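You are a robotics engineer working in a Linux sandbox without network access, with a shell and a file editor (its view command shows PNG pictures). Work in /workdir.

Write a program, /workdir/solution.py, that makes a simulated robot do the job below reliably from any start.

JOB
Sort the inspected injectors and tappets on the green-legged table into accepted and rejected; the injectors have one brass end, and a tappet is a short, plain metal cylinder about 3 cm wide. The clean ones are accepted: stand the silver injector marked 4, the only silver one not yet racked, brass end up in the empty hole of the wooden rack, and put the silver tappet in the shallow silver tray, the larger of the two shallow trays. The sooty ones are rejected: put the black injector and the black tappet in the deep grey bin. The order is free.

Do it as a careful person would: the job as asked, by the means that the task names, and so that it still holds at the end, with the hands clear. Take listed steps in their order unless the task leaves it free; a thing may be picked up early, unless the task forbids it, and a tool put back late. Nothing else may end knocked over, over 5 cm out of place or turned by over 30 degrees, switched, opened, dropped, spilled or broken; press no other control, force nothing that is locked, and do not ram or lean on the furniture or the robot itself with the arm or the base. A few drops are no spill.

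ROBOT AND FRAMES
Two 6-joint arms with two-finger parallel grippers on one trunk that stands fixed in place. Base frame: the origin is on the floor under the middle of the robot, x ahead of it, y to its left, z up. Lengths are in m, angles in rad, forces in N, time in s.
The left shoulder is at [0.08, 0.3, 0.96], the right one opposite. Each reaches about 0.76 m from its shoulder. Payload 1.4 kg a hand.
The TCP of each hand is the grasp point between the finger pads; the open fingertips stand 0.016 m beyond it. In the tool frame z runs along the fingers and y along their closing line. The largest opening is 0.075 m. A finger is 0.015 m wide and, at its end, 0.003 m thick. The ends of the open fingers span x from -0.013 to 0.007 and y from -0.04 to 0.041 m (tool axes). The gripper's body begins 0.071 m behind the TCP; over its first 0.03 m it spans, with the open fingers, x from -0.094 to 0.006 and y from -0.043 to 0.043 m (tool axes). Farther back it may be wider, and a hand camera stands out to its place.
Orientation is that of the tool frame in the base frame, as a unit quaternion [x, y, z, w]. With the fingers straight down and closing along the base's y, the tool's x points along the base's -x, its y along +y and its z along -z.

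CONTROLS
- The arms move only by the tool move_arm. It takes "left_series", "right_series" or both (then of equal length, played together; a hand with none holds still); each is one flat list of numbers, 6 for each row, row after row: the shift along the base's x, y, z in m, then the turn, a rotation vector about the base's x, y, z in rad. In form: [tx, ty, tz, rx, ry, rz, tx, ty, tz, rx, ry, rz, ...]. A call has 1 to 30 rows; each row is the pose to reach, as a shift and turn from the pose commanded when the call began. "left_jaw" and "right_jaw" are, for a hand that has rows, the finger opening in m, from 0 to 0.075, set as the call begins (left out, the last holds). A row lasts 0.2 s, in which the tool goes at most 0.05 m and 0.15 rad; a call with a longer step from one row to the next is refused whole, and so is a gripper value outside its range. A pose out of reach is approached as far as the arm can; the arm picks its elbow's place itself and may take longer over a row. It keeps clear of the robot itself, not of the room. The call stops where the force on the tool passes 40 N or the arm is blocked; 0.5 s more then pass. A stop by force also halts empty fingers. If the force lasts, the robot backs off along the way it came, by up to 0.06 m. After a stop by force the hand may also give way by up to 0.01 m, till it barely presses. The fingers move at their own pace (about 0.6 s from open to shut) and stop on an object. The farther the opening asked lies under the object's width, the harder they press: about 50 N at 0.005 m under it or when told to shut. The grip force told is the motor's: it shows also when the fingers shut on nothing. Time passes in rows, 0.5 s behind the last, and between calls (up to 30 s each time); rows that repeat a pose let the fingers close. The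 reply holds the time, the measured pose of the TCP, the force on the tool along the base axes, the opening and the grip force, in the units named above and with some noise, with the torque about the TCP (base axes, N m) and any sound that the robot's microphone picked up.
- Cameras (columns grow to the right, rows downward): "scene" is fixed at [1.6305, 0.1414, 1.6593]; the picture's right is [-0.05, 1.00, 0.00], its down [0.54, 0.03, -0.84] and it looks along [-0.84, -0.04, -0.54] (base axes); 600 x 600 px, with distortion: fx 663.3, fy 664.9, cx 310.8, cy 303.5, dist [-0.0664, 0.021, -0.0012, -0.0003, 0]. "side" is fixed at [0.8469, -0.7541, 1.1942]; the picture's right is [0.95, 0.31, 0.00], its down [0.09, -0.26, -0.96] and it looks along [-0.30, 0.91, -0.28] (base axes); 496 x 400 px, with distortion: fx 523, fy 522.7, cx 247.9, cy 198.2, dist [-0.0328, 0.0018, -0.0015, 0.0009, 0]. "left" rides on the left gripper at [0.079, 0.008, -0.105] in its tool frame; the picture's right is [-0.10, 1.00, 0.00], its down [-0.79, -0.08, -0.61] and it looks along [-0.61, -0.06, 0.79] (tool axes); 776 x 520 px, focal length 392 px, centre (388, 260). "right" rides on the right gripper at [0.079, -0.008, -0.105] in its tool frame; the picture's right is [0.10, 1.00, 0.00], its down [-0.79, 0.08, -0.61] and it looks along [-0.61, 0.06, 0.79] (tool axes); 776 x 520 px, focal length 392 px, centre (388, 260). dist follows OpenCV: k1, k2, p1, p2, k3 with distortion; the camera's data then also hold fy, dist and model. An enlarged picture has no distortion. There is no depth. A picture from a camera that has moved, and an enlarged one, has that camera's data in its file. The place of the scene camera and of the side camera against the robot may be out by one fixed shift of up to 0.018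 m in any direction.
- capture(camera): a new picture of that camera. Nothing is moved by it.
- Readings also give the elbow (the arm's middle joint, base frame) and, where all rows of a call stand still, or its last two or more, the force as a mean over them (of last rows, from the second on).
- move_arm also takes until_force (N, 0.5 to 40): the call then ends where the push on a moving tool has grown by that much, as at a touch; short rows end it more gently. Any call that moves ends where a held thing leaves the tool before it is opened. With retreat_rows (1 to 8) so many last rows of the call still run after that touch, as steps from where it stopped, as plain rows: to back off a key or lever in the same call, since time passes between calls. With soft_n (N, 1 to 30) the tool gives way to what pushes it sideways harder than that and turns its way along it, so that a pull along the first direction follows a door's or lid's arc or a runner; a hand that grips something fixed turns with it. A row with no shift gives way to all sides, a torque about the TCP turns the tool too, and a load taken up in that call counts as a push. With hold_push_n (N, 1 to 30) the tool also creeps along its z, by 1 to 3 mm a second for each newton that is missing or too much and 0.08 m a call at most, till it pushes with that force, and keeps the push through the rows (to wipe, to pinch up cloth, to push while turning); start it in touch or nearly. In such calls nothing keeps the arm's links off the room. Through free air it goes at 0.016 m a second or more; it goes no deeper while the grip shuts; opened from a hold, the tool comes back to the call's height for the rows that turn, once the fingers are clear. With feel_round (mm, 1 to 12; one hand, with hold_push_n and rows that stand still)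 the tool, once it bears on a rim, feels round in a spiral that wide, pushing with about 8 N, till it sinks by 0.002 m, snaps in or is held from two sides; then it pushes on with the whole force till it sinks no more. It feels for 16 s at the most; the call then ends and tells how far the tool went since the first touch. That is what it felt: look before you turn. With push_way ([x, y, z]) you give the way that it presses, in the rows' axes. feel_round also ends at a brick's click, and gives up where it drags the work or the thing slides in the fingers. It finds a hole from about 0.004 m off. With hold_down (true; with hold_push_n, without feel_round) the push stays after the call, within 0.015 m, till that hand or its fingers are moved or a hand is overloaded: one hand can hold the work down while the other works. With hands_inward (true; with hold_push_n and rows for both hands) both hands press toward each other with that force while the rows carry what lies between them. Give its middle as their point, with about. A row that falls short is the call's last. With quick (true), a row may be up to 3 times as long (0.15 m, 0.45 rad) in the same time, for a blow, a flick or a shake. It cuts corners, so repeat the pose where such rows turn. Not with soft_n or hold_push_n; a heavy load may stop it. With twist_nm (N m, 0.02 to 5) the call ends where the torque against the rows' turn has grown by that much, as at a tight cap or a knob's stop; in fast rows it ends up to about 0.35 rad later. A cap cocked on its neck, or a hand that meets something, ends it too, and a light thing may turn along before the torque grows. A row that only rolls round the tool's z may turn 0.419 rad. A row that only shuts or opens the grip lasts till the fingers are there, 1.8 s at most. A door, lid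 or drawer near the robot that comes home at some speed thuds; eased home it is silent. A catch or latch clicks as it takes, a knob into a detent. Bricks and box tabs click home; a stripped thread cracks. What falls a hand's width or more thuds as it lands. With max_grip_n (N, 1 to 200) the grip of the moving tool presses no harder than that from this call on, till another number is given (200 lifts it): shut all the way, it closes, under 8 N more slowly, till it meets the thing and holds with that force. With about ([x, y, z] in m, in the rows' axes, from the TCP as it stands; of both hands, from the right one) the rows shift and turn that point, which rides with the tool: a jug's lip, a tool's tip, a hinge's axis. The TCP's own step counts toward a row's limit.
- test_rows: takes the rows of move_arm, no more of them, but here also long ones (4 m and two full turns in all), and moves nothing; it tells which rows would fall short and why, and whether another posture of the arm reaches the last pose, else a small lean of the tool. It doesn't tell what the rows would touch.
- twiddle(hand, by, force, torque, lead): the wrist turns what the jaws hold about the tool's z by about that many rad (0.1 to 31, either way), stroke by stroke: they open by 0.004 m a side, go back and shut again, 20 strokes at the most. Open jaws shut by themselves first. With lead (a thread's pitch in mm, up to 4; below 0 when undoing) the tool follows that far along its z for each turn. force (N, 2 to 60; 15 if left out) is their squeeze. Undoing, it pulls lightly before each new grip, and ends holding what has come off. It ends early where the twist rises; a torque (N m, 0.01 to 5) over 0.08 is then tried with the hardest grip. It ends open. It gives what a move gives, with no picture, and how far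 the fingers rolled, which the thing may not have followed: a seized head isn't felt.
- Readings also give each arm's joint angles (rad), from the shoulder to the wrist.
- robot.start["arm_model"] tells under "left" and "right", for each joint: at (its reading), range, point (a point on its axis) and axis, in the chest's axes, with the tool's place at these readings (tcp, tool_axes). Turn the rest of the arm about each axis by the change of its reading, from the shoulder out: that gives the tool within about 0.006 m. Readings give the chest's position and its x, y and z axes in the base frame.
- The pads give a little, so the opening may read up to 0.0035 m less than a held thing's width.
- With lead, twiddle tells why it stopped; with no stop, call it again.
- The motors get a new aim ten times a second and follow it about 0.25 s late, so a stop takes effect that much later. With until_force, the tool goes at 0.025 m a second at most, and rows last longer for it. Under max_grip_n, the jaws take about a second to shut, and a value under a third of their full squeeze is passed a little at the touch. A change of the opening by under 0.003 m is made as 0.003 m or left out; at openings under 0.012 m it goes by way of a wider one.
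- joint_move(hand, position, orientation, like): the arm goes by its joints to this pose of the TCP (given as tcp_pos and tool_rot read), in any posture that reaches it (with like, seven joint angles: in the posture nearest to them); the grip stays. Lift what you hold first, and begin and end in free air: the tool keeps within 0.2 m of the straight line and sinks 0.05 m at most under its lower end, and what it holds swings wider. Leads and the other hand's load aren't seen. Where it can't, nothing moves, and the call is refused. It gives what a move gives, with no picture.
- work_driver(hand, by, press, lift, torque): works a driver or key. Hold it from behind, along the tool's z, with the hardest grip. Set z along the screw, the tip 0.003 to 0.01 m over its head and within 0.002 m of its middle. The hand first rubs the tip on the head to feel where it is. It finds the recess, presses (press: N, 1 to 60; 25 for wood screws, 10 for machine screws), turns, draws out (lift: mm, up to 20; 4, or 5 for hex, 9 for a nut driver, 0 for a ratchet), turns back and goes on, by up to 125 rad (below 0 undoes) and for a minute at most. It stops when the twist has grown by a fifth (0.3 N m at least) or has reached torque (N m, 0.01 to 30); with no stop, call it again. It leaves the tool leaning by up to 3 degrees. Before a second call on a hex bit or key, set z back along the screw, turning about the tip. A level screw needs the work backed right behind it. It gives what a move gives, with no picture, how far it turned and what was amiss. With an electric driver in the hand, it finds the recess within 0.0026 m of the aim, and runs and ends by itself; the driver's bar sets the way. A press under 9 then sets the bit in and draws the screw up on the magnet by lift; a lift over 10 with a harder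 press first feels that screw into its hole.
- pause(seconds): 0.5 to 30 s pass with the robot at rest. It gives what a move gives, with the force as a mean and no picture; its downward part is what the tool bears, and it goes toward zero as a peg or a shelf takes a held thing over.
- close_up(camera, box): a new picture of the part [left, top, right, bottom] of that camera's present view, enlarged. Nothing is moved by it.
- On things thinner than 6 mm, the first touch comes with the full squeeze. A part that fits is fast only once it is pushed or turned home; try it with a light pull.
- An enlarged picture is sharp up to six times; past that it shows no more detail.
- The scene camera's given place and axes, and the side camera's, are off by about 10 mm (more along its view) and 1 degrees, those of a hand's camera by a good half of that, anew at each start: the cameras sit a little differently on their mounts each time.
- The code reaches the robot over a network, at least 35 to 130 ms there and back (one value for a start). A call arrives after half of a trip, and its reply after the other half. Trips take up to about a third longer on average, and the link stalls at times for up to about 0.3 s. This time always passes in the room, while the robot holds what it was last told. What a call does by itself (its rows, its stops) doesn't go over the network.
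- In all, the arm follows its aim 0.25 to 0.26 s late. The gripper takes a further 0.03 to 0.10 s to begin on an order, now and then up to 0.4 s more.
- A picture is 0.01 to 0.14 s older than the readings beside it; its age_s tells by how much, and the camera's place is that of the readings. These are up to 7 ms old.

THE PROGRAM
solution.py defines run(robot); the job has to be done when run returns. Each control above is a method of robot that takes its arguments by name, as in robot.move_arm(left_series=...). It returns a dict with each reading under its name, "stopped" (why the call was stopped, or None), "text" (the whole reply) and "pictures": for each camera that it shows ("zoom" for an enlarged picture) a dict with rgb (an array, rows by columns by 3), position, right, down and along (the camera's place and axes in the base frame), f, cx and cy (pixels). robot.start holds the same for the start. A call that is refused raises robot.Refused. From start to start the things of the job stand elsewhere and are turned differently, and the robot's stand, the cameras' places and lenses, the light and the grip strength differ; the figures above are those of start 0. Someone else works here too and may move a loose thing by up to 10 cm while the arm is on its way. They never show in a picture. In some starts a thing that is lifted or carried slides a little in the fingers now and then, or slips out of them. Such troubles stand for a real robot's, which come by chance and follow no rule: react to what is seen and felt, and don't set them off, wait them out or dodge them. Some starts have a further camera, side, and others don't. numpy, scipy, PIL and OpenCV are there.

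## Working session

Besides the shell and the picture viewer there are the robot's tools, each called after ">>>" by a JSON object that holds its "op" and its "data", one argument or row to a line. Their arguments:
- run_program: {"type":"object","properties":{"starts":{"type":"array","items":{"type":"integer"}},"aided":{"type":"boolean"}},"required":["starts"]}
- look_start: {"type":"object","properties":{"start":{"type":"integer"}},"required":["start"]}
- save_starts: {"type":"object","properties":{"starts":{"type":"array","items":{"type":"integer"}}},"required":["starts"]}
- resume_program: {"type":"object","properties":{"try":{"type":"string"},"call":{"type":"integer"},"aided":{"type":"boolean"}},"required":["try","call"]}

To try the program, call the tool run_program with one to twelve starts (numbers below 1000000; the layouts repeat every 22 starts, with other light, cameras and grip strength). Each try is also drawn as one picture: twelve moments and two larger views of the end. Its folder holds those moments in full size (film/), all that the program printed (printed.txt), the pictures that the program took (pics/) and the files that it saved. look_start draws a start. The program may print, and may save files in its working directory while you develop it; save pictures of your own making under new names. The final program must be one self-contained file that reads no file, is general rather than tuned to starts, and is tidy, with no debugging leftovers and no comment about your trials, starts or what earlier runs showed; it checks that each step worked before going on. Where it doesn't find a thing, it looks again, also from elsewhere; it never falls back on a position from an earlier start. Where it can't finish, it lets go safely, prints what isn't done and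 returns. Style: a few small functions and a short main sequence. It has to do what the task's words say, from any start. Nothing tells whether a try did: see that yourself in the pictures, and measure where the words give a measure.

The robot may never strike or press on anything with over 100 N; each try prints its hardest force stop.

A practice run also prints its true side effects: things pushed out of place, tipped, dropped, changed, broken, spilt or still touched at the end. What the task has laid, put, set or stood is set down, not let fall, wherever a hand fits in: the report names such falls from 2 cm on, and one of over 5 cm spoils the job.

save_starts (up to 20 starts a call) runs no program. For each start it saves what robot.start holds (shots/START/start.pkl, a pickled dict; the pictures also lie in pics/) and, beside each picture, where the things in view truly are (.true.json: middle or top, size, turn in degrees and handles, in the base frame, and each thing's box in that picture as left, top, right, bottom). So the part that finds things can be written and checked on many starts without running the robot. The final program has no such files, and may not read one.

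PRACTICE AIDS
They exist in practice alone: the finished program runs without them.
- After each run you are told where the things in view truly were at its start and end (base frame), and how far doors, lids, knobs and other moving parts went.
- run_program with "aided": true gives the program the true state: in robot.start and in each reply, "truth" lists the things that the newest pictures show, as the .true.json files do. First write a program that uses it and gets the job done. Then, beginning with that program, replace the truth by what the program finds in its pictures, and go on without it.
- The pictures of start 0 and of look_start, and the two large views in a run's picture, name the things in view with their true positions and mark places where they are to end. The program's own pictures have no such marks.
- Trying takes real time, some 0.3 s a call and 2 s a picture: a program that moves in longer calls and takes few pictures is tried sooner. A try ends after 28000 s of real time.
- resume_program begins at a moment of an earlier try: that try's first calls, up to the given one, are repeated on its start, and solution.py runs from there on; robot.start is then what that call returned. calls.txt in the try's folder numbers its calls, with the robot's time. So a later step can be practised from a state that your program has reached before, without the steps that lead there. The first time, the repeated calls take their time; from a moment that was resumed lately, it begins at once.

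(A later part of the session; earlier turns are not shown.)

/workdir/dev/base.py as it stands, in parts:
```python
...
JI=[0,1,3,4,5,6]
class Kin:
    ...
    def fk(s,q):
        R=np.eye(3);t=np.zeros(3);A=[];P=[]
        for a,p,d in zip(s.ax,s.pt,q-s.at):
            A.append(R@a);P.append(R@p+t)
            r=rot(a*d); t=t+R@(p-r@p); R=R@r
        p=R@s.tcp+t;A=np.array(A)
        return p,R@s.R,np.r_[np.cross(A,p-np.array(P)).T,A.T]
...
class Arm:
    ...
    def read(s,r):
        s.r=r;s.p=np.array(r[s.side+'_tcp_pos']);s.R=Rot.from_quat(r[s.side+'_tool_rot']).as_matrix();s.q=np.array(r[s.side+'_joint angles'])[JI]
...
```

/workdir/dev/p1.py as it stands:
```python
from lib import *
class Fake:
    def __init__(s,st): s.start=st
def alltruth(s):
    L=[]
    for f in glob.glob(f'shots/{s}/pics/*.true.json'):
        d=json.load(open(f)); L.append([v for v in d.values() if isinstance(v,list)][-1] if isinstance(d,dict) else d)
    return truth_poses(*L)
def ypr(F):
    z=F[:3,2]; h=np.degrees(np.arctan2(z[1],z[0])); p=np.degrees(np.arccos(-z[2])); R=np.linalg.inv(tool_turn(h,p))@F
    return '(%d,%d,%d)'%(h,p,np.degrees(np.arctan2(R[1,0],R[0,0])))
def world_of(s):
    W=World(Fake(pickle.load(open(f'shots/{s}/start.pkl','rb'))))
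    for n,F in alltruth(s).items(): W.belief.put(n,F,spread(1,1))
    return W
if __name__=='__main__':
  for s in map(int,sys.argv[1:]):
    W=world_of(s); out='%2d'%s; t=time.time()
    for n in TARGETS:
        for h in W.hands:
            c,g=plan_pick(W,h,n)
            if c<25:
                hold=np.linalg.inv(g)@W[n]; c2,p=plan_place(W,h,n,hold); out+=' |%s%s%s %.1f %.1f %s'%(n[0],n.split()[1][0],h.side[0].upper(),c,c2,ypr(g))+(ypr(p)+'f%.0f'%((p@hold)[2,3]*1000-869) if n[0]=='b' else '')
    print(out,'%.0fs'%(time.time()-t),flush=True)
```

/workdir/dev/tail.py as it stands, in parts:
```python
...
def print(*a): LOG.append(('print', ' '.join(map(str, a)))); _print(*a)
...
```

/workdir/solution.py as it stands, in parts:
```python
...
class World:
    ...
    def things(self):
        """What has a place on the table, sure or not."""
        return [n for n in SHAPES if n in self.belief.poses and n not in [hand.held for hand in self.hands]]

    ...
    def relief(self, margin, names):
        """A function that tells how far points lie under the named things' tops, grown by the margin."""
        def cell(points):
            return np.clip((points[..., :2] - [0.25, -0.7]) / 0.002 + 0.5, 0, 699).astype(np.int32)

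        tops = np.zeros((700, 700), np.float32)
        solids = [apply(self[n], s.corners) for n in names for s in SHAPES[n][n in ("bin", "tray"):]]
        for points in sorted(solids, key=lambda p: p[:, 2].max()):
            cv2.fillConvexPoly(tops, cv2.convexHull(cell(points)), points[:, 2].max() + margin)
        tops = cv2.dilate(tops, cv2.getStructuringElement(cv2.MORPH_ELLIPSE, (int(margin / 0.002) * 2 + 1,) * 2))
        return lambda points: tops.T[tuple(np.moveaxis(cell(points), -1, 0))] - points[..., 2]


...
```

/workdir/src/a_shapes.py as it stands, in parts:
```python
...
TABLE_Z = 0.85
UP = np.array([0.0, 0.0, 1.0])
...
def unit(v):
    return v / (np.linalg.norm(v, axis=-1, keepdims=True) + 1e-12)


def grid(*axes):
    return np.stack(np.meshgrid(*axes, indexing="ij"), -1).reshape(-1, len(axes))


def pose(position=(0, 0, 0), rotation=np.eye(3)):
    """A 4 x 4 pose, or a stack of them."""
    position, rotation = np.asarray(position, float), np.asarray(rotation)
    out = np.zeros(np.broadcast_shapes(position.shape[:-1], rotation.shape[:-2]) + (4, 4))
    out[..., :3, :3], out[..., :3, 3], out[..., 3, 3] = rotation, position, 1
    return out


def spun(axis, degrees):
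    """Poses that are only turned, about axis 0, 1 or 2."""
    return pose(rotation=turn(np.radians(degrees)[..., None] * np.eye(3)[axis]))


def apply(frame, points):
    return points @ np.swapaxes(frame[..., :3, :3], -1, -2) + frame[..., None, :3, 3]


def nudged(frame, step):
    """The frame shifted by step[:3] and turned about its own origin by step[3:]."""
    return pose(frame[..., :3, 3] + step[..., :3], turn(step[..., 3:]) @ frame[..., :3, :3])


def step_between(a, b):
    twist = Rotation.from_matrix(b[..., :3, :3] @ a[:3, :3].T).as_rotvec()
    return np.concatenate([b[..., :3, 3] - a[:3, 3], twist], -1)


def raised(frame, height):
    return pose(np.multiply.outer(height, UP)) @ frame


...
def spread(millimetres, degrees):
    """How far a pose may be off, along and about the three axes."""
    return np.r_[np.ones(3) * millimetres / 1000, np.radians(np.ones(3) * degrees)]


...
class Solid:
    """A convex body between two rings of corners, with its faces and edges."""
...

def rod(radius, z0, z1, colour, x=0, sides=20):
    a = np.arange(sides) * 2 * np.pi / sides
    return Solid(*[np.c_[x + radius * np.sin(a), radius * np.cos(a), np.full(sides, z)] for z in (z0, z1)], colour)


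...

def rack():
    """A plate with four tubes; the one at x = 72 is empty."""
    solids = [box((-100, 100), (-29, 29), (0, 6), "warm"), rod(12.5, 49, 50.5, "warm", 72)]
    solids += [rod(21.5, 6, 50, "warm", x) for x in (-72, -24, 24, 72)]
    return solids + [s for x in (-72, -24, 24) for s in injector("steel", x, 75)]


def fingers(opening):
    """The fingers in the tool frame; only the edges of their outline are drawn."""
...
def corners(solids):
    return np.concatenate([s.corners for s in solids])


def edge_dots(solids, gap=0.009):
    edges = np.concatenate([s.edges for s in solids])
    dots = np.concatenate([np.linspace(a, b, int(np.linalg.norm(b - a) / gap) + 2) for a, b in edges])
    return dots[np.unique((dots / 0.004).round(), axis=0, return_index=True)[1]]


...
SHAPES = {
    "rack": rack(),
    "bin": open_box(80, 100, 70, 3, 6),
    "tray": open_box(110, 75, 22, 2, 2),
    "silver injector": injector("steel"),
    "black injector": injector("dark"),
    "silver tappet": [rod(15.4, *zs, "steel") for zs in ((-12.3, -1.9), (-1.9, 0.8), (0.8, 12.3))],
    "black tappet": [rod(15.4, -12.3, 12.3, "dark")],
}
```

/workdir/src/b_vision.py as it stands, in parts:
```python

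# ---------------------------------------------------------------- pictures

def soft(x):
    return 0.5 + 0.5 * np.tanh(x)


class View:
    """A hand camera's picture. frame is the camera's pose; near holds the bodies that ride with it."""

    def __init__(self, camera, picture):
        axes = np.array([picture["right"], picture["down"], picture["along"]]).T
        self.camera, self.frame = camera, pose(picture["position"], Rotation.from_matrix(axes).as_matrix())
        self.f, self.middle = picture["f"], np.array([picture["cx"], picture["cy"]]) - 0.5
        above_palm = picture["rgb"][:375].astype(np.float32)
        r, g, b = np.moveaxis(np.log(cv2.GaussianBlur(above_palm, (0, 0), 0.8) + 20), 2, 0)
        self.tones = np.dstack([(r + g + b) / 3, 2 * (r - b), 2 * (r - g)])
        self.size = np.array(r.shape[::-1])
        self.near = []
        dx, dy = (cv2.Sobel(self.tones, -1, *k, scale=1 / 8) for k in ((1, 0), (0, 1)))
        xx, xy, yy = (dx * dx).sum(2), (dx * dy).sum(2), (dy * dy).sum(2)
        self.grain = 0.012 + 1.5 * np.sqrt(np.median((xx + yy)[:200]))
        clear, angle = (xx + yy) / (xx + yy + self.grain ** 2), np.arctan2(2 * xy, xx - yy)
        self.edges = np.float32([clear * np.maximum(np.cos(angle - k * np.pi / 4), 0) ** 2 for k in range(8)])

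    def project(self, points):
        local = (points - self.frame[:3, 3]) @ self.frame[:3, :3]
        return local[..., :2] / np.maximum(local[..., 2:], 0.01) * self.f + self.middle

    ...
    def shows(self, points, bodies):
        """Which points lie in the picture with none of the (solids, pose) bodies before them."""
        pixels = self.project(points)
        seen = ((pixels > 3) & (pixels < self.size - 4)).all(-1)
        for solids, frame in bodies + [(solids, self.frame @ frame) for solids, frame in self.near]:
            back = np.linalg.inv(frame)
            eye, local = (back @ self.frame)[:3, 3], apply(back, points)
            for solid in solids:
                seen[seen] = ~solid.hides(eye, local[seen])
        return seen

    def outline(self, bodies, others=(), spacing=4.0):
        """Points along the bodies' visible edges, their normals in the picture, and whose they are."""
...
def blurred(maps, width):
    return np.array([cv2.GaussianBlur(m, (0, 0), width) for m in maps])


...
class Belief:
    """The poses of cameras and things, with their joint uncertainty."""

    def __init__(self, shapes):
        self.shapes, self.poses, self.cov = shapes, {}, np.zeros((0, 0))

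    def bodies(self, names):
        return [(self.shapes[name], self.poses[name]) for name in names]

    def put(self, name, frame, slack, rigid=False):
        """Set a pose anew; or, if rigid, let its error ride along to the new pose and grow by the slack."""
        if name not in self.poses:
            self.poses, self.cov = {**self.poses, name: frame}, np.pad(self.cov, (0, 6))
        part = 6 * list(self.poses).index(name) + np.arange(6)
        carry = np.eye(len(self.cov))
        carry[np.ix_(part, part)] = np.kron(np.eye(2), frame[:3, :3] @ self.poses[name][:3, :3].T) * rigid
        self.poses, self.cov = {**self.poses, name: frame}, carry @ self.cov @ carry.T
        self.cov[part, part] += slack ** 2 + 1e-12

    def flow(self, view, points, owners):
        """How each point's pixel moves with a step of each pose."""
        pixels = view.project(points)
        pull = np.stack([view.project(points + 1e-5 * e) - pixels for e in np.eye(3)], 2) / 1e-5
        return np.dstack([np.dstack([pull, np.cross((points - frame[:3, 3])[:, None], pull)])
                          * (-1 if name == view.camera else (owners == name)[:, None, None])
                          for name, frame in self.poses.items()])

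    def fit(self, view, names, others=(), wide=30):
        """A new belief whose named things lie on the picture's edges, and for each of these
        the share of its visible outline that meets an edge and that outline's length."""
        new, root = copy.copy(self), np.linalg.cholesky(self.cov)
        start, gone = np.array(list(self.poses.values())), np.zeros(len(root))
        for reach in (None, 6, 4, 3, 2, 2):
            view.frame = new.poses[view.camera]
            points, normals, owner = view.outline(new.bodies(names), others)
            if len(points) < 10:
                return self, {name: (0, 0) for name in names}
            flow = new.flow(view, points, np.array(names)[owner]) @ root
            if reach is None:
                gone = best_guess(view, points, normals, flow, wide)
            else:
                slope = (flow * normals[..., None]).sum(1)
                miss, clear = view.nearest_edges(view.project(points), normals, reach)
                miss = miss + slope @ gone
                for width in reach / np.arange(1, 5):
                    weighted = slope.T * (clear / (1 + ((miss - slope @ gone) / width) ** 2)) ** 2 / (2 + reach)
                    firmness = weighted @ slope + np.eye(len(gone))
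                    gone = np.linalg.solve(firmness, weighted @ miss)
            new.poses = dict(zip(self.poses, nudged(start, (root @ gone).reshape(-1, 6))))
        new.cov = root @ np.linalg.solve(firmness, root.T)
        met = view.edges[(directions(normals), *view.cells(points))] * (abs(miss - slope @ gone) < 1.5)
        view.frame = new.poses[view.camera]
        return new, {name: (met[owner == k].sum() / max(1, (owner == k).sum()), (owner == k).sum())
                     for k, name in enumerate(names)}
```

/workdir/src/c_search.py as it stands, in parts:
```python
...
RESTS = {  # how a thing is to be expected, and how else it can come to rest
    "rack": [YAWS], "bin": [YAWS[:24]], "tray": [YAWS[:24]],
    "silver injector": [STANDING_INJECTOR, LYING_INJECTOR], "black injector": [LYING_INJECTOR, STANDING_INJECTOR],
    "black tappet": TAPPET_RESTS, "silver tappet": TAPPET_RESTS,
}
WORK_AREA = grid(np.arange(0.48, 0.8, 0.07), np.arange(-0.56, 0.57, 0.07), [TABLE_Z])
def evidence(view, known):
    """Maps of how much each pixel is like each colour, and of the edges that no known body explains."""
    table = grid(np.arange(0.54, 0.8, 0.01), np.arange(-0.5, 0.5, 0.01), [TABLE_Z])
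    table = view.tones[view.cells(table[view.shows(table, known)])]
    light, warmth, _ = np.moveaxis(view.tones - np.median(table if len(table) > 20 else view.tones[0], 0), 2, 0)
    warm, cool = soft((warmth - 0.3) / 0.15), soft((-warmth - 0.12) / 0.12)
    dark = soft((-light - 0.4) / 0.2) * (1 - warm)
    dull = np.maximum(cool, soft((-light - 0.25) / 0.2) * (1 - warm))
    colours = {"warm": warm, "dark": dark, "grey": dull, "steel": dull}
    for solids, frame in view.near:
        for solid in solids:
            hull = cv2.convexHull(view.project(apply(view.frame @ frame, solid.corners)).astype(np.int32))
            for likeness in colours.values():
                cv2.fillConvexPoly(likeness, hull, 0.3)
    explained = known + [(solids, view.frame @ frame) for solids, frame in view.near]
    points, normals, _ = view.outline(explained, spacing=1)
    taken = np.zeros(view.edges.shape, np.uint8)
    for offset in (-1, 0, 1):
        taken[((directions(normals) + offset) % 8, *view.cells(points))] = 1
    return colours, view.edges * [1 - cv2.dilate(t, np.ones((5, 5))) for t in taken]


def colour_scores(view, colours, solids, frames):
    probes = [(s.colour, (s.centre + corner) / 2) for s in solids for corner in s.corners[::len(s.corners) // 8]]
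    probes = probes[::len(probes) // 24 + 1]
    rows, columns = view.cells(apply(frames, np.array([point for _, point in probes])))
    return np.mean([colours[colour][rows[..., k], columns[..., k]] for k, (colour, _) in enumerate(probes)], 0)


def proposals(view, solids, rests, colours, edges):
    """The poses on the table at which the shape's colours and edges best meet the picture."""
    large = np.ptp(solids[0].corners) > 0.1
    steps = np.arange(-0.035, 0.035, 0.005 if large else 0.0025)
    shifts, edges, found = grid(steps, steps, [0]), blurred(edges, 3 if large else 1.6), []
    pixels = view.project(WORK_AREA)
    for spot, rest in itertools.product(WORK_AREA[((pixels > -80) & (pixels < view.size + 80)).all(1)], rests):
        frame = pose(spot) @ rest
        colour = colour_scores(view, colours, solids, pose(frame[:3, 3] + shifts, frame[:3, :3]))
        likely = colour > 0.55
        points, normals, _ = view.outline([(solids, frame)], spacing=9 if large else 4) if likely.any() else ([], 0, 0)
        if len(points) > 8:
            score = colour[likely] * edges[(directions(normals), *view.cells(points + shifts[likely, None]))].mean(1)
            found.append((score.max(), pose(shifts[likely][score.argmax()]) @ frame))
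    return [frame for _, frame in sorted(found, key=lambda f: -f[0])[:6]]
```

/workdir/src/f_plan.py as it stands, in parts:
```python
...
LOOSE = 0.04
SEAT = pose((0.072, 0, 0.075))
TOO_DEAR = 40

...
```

View /workdir/out/m.png

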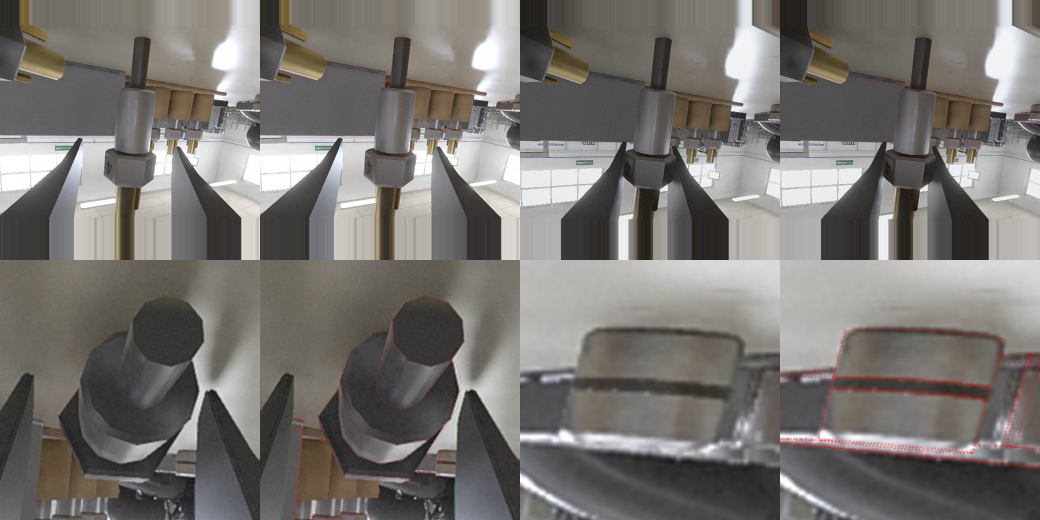

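```bash
cd /workdir && cp -r src src_v1 && python - <<'E'
import re
def sub(path, old, new, count=1):
    s=open(path).read(); assert old in s,(path,old); open(path,'w').write(s.replace(old,new,count))
A='src/a_shapes.py'
sub(A,'''def rod(radius, z0, z1, colour, x=0, sides=20):
    a = np.arange(sides) * 2 * np.pi / sides
    return Solid(*[np.c_[x + radius * np.sin(a), radius * np.cos(a), np.full(sides, z)] for z in (z0, z1)], colour)
''','''def ring(radius, z, x=0, sides=20):
    a = np.arange(sides) * 2 * np.pi / sides
    return np.c_[x + radius * np.sin(a), radius * np.cos(a), np.full(sides, z)]


def rod(radius, z0, z1, colour, x=0, sides=20):
    return Solid(ring(radius, z0, x, sides), ring(radius, z1, x, sides), colour)
''')
sub(A,'''def rack():''','''def tappet(colour, grooves=()):
    """A cylinder with chamfered ends, about its middle."""
    profile = [ring(14.2, -12.5), *[ring(15.4, z) for z in (-11.3, *grooves, 11.3)], ring(14.2, 12.5)]
    return [Solid(a, b, colour) for a, b in zip(profile, profile[1:])]


def rack():''')
sub(A,'''[rod(15.4, *zs, "steel") for zs in ((-12.3, -1.9), (-1.9, 0.8), (0.8, 12.3))]''','''tappet("steel", (-1.9, 0.8))''')
sub(A,'''[rod(15.4, -12.3, 12.3, "dark")]''','''tappet("dark")''')
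sub(A,'''    twist = Rotation.from_matrix(b[..., :3, :3] @ a[:3, :3].T).as_rotvec()
    return np.concatenate([b[..., :3, 3] - a[:3, 3], twist], -1)
''','''    twist = Rotation.from_matrix(b[..., :3, :3] @ a[:3, :3].T).as_rotvec()
    return np.concatenate([b[..., :3, 3] - a[:3, 3], twist], -1)


def dot(a, b):
    return (a * b).sum(-1, keepdims=True)
''')
B='src/b_vision.py'
sub(B,'''    """A hand camera's picture. frame is the camera's pose; near holds the bodies that ride with it."""

    def __init__(self, camera, picture):
        axes = np.array([picture["right"], picture["down"], picture["along"]]).T
        self.camera, self.frame = camera, pose(picture["position"], Rotation.from_matrix(axes).as_matrix())
''','''    """A hand camera's picture. The camera's mount and the (solids, pose) bodies in riders are in the tool frame."""

    def __init__(self, side, picture, mount=np.eye(4), riders=()):
        self.side, self.mount, self.riders = side, mount, riders
        self.stand(np.eye(4))
''')
sub(B,'''        self.near = []
''','')
sub(B,'''    def project(self, points):''','''    def stand(self, tool):
        self.frame, self.near = tool @ self.mount, [(solids, tool @ frame) for solids, frame in self.riders]

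    def project(self, points):''')
sub(B,'''bodies + [(solids, self.frame @ frame) for solids, frame in self.near]:''','''bodies + self.near:''')
sub(B,'''"""The poses of cameras and things, with their joint uncertainty."""''','''"""The poses of hands and things, with their joint uncertainty."""''')
s=open(B).read(); a=s.index('    def put(self'); b=s.index('    def flow(')
s=s[:a]+'''    def put(self, name, frame, slack, follows=()):
        """Set a pose. Its error is the slack plus what it takes over from others, by (name, matrix) pairs."""
        if name not in self.poses:
            self.cov = np.pad(self.cov, (0, 6))
        self.poses = {**self.poses, name: frame}
        part, carry = 6 * list(self.poses).index(name) + np.arange(6), np.eye(len(self.cov))
        carry[part] = np.hstack([dict(follows).get(other, np.zeros((6, 6))) for other in self.poses])
        self.cov = carry @ self.cov @ carry.T
        self.cov[part, part] += slack ** 2 + 1e-12

    def drop(self, name):
        kept = np.repeat([other != name for other in self.poses], 6)
        self.poses, self.cov = {n: p for n, p in self.poses.items() if n != name}, self.cov[np.ix_(kept, kept)]

'''+s[b:]
s=s.replace('view.camera','view.side').replace('view.frame = new.poses[view.side]','view.stand(new.poses[view.side])')
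open(B,'w').write(s)
C='src/c_search.py'
sub(C,'view.project(apply(view.frame @ frame, solid.corners))','view.project(apply(frame, solid.corners))')
sub(C,'''    explained = known + [(solids, view.frame @ frame) for solids, frame in view.near]
    points, normals, _ = view.outline(explained, spacing=1)
''','''    points, normals, _ = view.outline(known + view.near, spacing=1)
''')
sub(C,'0.0123','0.0125')
sub(C,'''def proposals(view, solids, rests, colours, edges):
    """The poses on the table at which the shape's colours and edges best meet the picture."""
    large = np.ptp(solids[0].corners) > 0.1
    steps = np.arange(-0.035, 0.035, 0.005 if large else 0.0025)
    shifts, edges, found = grid(steps, steps, [0]), blurred(edges, 3 if large else 1.6), []
    pixels = view.project(WORK_AREA)
    for spot, rest in itertools.product(WORK_AREA[((pixels > -80) & (pixels < view.size + 80)).all(1)], rests):
''','''def proposals(view, solids, rests, spots, colours, edges):
    """The poses round the spots at which the shape's colours and edges best meet the picture."""
    large = np.ptp(solids[0].corners) > 0.1
    steps = np.arange(-0.035, 0.035, 0.005 if large else 0.0025)
    shifts, edges, found = grid(steps, steps, [0]), blurred(edges, 3 if large else 1.6), []
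    pixels = view.project(spots)
    for spot, rest in itertools.product(spots[((pixels > -150) & (pixels < view.size + 150)).all(1)], rests):
''')
E
cat > src/d_hand.py <<'E'


# ---------------------------------------------------------------- a hand

TRAIL = np.array([5, 14, 9, 6, 8, 4]) / 1000  # how far friction keeps each joint behind its command, in rad


class Setback(Exception):
    """A step did not work out."""


def tool_turn(heading, pitch, roll=0):
    """The tool's orientation, from degrees: pitch 0 points the fingers down, 90 along the heading."""
    return spun(2, heading) @ spun(1, -np.asarray(pitch)) @ spun(1, 180) @ spun(2, roll)


class Hand:
    """One arm. Its poses are true ones, as its camera shows them. The motors' readings differ from them,
    mainly by an offset in each joint; the belief holds these six offsets as a pose of their own."""

    def __init__(self, world, side):
        self.world, self.robot, self.side = world, world.robot, side
        self.sign = 1 if side == "left" else -1
        self.base, self.joints, self.trail = np.array([0.06, 0.3 * self.sign, 0.96]), side + " joints", np.zeros(6)
        self.held = self.hold = None
        self.reading, self.opening = self.parse(self.robot.start)
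        self.mount = self.find_mount(self.robot.start["pictures"][side])
        world.belief.put(self.joints, pose(), np.array([0.02, 0.025, 0.03, 0.045, 0.045, 0.045]))
        world.belief.put(side, self.reading, spread(3, 1), [(self.joints, self.jacobian(self.reading))])

    def parse(self, reply):
        rotation = Rotation.from_quat(reply[self.side + "_tool_rot"]).as_matrix()
        return pose(reply[self.side + "_tcp_pos"], rotation), reply[self.side + "_gripper_width"]

    def find_mount(self, picture):
        """Where the camera really sits on the tool, from how it sees the fingers."""
        axes = Rotation.from_matrix(np.transpose([picture["right"], picture["down"], picture["along"]]))
        belief = Belief({"fingers": fingers(self.opening)})
        belief.put(self.side, np.linalg.inv(self.reading) @ pose(picture["position"], axes.as_matrix()), spread(6, 1))
        belief.put("fingers", pose(), spread(0, 0))
        return belief.fit(View(self.side, picture), ["fingers"])[0].poses[self.side]

    @property
    def frame(self):
        return self.world[self.side]

    def load(self):
        """Dots on the held part, in the tool frame."""
        return apply(self.hold, edge_dots(SHAPES[self.held])) if self.held else np.zeros((0, 3))

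    def outward(self, frames):
        return unit((frames[..., :3, 3] - self.base) * [1, 1, 0])

    def posture(self, frames):
        """The six joints' angles at these tool poses, their axes, and a point on each axis."""
        wrist, x, z = frames @ pose((-0.044, 0, -0.166)), frames[..., :3, 0], frames[..., :3, 2]
        out, wrist = self.outward(wrist), wrist[..., :3, 3]
        across = np.cross(out, UP)
        link = unit(z - dot(z, across) * across)
        shoulder, knuckle, flat = self.base + 0.02 * out, wrist - 0.074 * link, np.cross(link, across)
        rise, tilt = (np.arctan2(v[..., 2:], dot(v, out)) for v in (knuckle - shoulder, link))
        fold = np.arccos(np.minimum(np.linalg.norm(knuckle - shoulder, axis=-1, keepdims=True) / 0.516, 1))
        elbow = shoulder + 0.258 * (np.cos(rise + fold) * out + np.sin(rise + fold) * UP)
        angles = [np.arctan2(out[..., 1:2], out[..., :1]), rise + fold, -2 * fold, tilt - rise + fold + 0.24,
                  np.arcsin(dot(z, across)), np.arctan2(dot(np.cross(flat, x), z), dot(flat, x))]
        return (np.concatenate(angles, -1), np.stack([UP + 0 * z, across, across, across, flat, z], -2),
                np.stack([self.base + 0 * z, shoulder, elbow, knuckle, wrist, wrist], -2))

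    def jacobian(self, frames):
        _, axes, points = self.posture(frames)
        return np.concatenate([np.cross(axes, frames[..., None, :3, 3] - points), axes], -1).swapaxes(-1, -2)

    def reach(self, frames):
        """The room that the joints have left at these poses: 1 is ample, below 0 is out of reach."""
        angles, _, points = self.posture(frames)
        stretch = (0.512 - np.linalg.norm(points[..., 3, :] - points[..., 1, :], axis=-1)) / 0.025
        return np.minimum(stretch, (([1.48, 1.0, 2.0] - abs(angles[..., 3:])) / [0.2, 0.3, 0.3]).min(-1))

    def error(self, readings):
        """The step from such readings to the true poses."""
        change = self.jacobian(readings) - self.jacobian(self.reading)
        return step_between(self.reading, self.frame) + change @ step_between(pose(), self.world[self.joints])

    def as_read(self, frames):
        readings = frames
        for _ in range(3):
            readings = nudged(frames, -self.error(readings))
        return readings

    def leaned(self, frames):
        """The poses with the fingers leant outward just as far as reaching them needs."""
        leans = np.radians(np.arange(0, 50, 1.0))[:, None, None] * np.cross(self.outward(frames), UP)
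        options = nudged(frames, np.concatenate([0 * leans, leans], -1))
        return options[np.minimum(self.reach(options), 0).argmax(0), np.arange(len(frames))]

    def path(self, start, goal, speed=0.025):
        """Rows from one pose to another that start and end gently and keep the wrist from winding up."""
        neutral = tool_turn(0, 35)
        ends = step_between(neutral, np.array([start, goal]))
        steps = step_between(neutral, self.leaned(nudged(neutral, np.linspace(*ends, 30))))
        steps[0] = ends[0]
        way = np.r_[0, np.cumsum(np.linalg.norm(np.diff(steps, axis=0) * [1, 1, 1, 0.3, 0.3, 0.3], axis=1) + 1e-9)]
        when = 0.5 - 0.5 * np.cos(np.linspace(0, np.pi, int(1.6 * way[-1] / speed) + 3)[1:])
        return nudged(neutral, np.stack([np.interp(when * way[-1], way, s) for s in steps.T], 1))

    def follow(self, reply):
        """Take over the readings of a reply."""
        reading, self.opening = self.parse(reply)
        shift, twist = np.linalg.norm(step_between(self.reading, reading).reshape(2, 3), axis=1)
        drift = spread(0.3 + 10 * shift + 1.2 * twist, 0.1 + 1.5 * shift + 0.4 * twist)
        follows = (self.side, np.eye(6)), (self.joints, self.jacobian(reading) - self.jacobian(self.reading))
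        self.world.belief.put(self.side, nudged(reading, self.error(reading)), drift, follows)
        self.reading = reading

    def send(self, steps, **options):
        reply = self.robot.move_arm(**{self.side + "_series": np.ravel(steps).tolist()}, **options)
        self.follow(reply)
        if self.held and self.opening < 0.012:
            raise Setback(f"the {self.world.lose(self)} slipped out of the fingers")
        if reply["stopped"]:
            self.trail = np.zeros(6)
            raise Setback(f"the {self.side} arm was stopped: {reply['stopped']}")

    def go(self, goal, speed=0.025):
        """Move there; where a joint turns back, the command leaps over its friction."""
        rows = np.r_[[self.reading], self.as_read(self.path(self.frame, goal, speed))]
        angles, trails = self.posture(rows)[0], [self.trail]
        for change in np.diff(angles, axis=0):
            trails.append(np.clip(trails[-1] + 4 * change, -TRAIL, TRAIL))
        rows = nudged(rows, (self.jacobian(rows) @ (np.array(trails) - self.trail)[..., None])[..., 0])
        for k in range(1, len(rows), 30):
            self.send(step_between(rows[k - 1], rows[k:k + 30]))
        self.trail = np.clip(trails[-1] + angles[-1] - self.posture(self.reading)[0], -TRAIL, TRAIL)

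    def settle(self, goal, across=0.0015, height=0.003, tries=5):
        """Go there, and make up for what the soft joints fall short. Tells whether it got that near."""
        for attempt in range(tries + 1):
            miss = step_between(self.frame, goal)
            near = np.hypot(*miss[:2]) < across and abs(miss[2]) < height and np.linalg.norm(miss[3:]) < 0.025
            if near or attempt == tries:
                return near
            self.go(goal, 0.012)

    def grip(self, opening):
        self.send(np.zeros((5, 6)), **{self.side + "_jaw": float(opening)})
E
cat > src/e_world.py <<'E'


# ---------------------------------------------------------------- what is where

CONTAINERS = ("rack", "bin", "tray")
TARGETS = {"silver injector": "rack", "black injector": "bin", "black tappet": "bin", "silver tappet": "tray"}
SEAT = pose((0.072, 0, 0.075))  # where an injector stands in the rack's empty hole


class World:
    """Keeps track of the things with the hands' cameras. A thing is missing until seen, and when it has gone;
    a tumbled one may lie in any way; a stowed one has been seen in its container."""

    def __init__(self, robot):
        self.robot, self.belief = robot, Belief(SHAPES)
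        self.missing, self.tumbled, self.stowed = set(SHAPES), set(), set()
        self.hands = [Hand(self, "right"), Hand(self, "left")]

    def __getitem__(self, name):
        return self.belief.poses[name]

    def things(self):
        """What has a place on the table, sure or not."""
        return [n for n in SHAPES if n in self.belief.poses and n not in [hand.held for hand in self.hands]]

    def lose(self, hand):
        """The held part has left the hand and has to be found anew."""
        name, hand.held = hand.held, None
        self.belief.drop(name)
        self.missing.add(name)
        self.tumbled.add(name)
        return name

    def inside(self, container, points):
        local = apply(np.linalg.inv(self[container]), points)
        return (abs(local[:, :2]) < SHAPES[container][0].corners.max(0)[:2]).all(1)

    def in_place(self, name):
        if name in self.missing or name not in self.things():
            return False
        if TARGETS[name] == "rack":
            miss = self[name][:3, 3] - (self["rack"] @ SEAT)[:3, 3]
            return np.hypot(*miss[:2]) < 0.014 and abs(miss[2]) < 0.008 and self[name][2, 2] > 0.95
        return self.inside(TARGETS[name], self[name][None, :3, 3])[0] and self[name][2, 3] < TABLE_Z + 0.055

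    def look(self, hand, doubted=None):
        """Take a picture, correct the belief by it and search it for what is missing or doubted."""
        picture = self.robot.capture(camera=hand.side)["pictures"][hand.side]
        view = View(hand.side, picture, hand.mount, [(fingers(hand.opening), pose())])
        if hand.held:
            self.check_hold(view, hand)
            view.riders.append((SHAPES[hand.held], hand.hold))
        self.track(view)
        for name in RESTS:
            if (name in self.missing or name == doubted) and (name in CONTAINERS or self.missing.isdisjoint(CONTAINERS)):
                self.search(view, name)
        self.stowed |= {name for name in TARGETS if self.in_place(name)}

    def check_hold(self, view, hand):
        """See whether the held part has shifted or slid between the pads; the smallest change that fits counts."""
        others = [(solids, np.linalg.inv(hand.frame) @ frame) for solids, frame in self.belief.bodies(self.things())]
        options = []
        for slack, handicap in ((0.1, 0), (1, 0.06), (5, 0.12)):
            belief = Belief(SHAPES)
            belief.put(hand.side, pose(), spread(0, 0))
            belief.put(hand.held, hand.hold, slack * spread((1.2, 0.3, 1.2), (0.6, 2.5, 0.6)))
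            belief, scores = belief.fit(view, [hand.held], others)
            met, length = scores[hand.held]
            options.append((max(met * (length > 60) - handicap, 0.25), belief.poses[hand.held]))
        hand.hold = max(options, key=lambda option: option[0])[1]

    def track(self, view):
        names = self.things()
        for name in names:
            wander = spread((0.3, 0.3, 0.05), (0.02, 0.02, 0.2 if name in CONTAINERS else 2))
            self.belief.put(name, self[name], wander, [(name, np.eye(6))])
        belief, scores = self.belief.fit(view, names)
        gone = {n for n in names if scores[n][0] < 0.23 and scores[n][1] > (150 if n in CONTAINERS else 40)}
        seen = {n for n in names if scores[n][0] > 0.36 and scores[n][1] > (150 if n in CONTAINERS else 50)}
        if gone:
            belief = self.belief.fit(view, [n for n in names if n not in gone])[0]
        self.belief, self.missing = belief, (self.missing | gone) - seen - self.stowed

    def search(self, view, name):
        view.stand(self[view.side])
        others = [n for n in self.things() if n not in self.missing and n != name]
        known, solids, spots = self.belief.bodies(others), SHAPES[name], WORK_AREA.copy()
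        if name in self.tumbled:
            spots[self.inside("bin", spots), 2] += 0.006
        colours, edges = evidence(view, known)
        best, best_score = None, 0.42
        for frame in proposals(view, solids, np.concatenate(RESTS[name][:1 + (name in self.tumbled)]), spots, colours, edges):
            belief = copy.copy(self.belief)
            belief.put(name, frame, spread((15, 15, 0.5), (0.3, 0.3, 10)))
            belief, scores = belief.fit(view, [name], known, 6 if name in CONTAINERS else 2)
            frame = belief.poses[name]
            score = scores[name][0] * np.sqrt(view.shows(apply(frame, edge_dots(solids)), known).mean())
            score *= soft((colour_scores(view, colours, solids, frame) - 0.35) / 0.1)
            if score > best_score and self.relief(0.008, others)(frame[:3, 3]) < 0:
                best, best_score = belief, score
        if best:
            self.belief = best
            self.missing.discard(name)

    def relief(self, margin, names):
        """A function that tells how far points lie under the named things' tops, grown by the margin."""
        def cell(points):
            return np.clip((points[..., :2] - [0.25, -0.7]) / 0.002 + 0.5, 0, 699).astype(np.int32)

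        tops = np.zeros((700, 700), np.float32)
        solids = [apply(self[n], s.corners) for n in names for s in SHAPES[n][n in ("bin", "tray"):]]
        for points in sorted(solids, key=lambda p: p[:, 2].max()):
            cv2.fillConvexPoly(tops, cv2.convexHull(cell(points)), points[:, 2].max() + margin)
        tops = cv2.dilate(tops, cv2.getStructuringElement(cv2.MORPH_ELLIPSE, (int(margin / 0.002) * 2 + 1,) * 2))
        return lambda points: tops.T[tuple(np.moveaxis(cell(points), -1, 0))] - points[..., 2]
E
python - <<'E'
def sub(path, old, new, count=1):
    s=open(path).read(); assert old in s,(path,old); open(path,'w').write(s.replace(old,new,count))
B='/workdir/src/b_vision.py'
sub(B,'''        new, root = copy.copy(self), np.linalg.cholesky(self.cov)
''','''        if not names:
            return self, {}
        new, root = copy.copy(self), np.linalg.cholesky(self.cov)
''')
sub('/workdir/src/f_plan.py','SEAT = pose((0.072, 0, 0.075))\n','')
E
cat > dev/k1.py <<'E'
from p1 import *
from base import Kin,JI
W=world_of(0); h=W.hands[0]; K=Kin(W.robot.start['arm_model']['right']); rnd=np.random.default_rng(0)
for i in range(6):
    q=np.array([rnd.uniform(-.5,.7),rnd.uniform(0,1.2),rnd.uniform(.4,2),rnd.uniform(-1,1.3),rnd.uniform(1,2.1),rnd.uniform(-1.5,1.5)])
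    p,R,J=K.fk(q); F=pose(p,R); a=h.posture(F)[0]; Jm=h.jacobian(F)
    Jn=np.array([step_between(F,pose(*K.fk(q+1e-4*e)[:2]))/1e-4 for e in np.eye(6)]).T
    da=np.array([(h.posture(pose(*K.fk(q+1e-4*e)[:2]))[0]-a)/1e-4 for e in np.eye(6)]).T
    print(np.round(q,2).tolist(),np.round(a,2).tolist(),np.round(np.diag(da),2).tolist(),'%.3f'%abs(Jm@np.diag(np.sign(np.diag(da)))-Jn).max())
E
python dev/k1.py
```

```text
[0.26, 0.32, 0.47, -0.96, 1.89, 1.24] [0.26, 1.24, -0.21, 0.95, 0.32, 1.24] [1.0, -1.0, -1.07, -1.0, 1.0, 1.0] 0.006
[0.23, 0.88, 1.27, 1.15, 1.9, -1.49] [0.23, 0.71, -1.03, -1.16, 0.33, -1.49] [1.0, -1.0, -1.0, -1.0, 1.0, 1.0] 0.007
[0.53, 0.04, 1.57, -0.6, 1.95, 0.12] [0.53, 1.55, -1.32, 0.58, 0.38, 0.12] [1.0, -1.0, -1.0, -1.0, 1.0, 1.0] 0.005
[-0.14, 0.51, 0.45, -0.71, 1.74, 0.44] [-0.14, 1.06, -0.19, 0.7, 0.17, 0.44] [1.0, -1.0, -1.09, -1.0, 1.0, 1.0] 0.006
[0.24, 0.46, 2.0, 1.26, 1.75, 0.45] [0.24, 1.14, -1.75, -1.28, 0.18, 0.45] [1.0, -1.0, -1.0, -1.0, 1.0, 1.0] 0.009
[0.33, 0.47, 0.62, 0.66, 1.58, -0.57] [0.33, 1.1, -0.37, -0.67, 0.01, -0.57] [1.0, -1.0, -1.02, -1.0, 1.0, 1.0] 0.005
```

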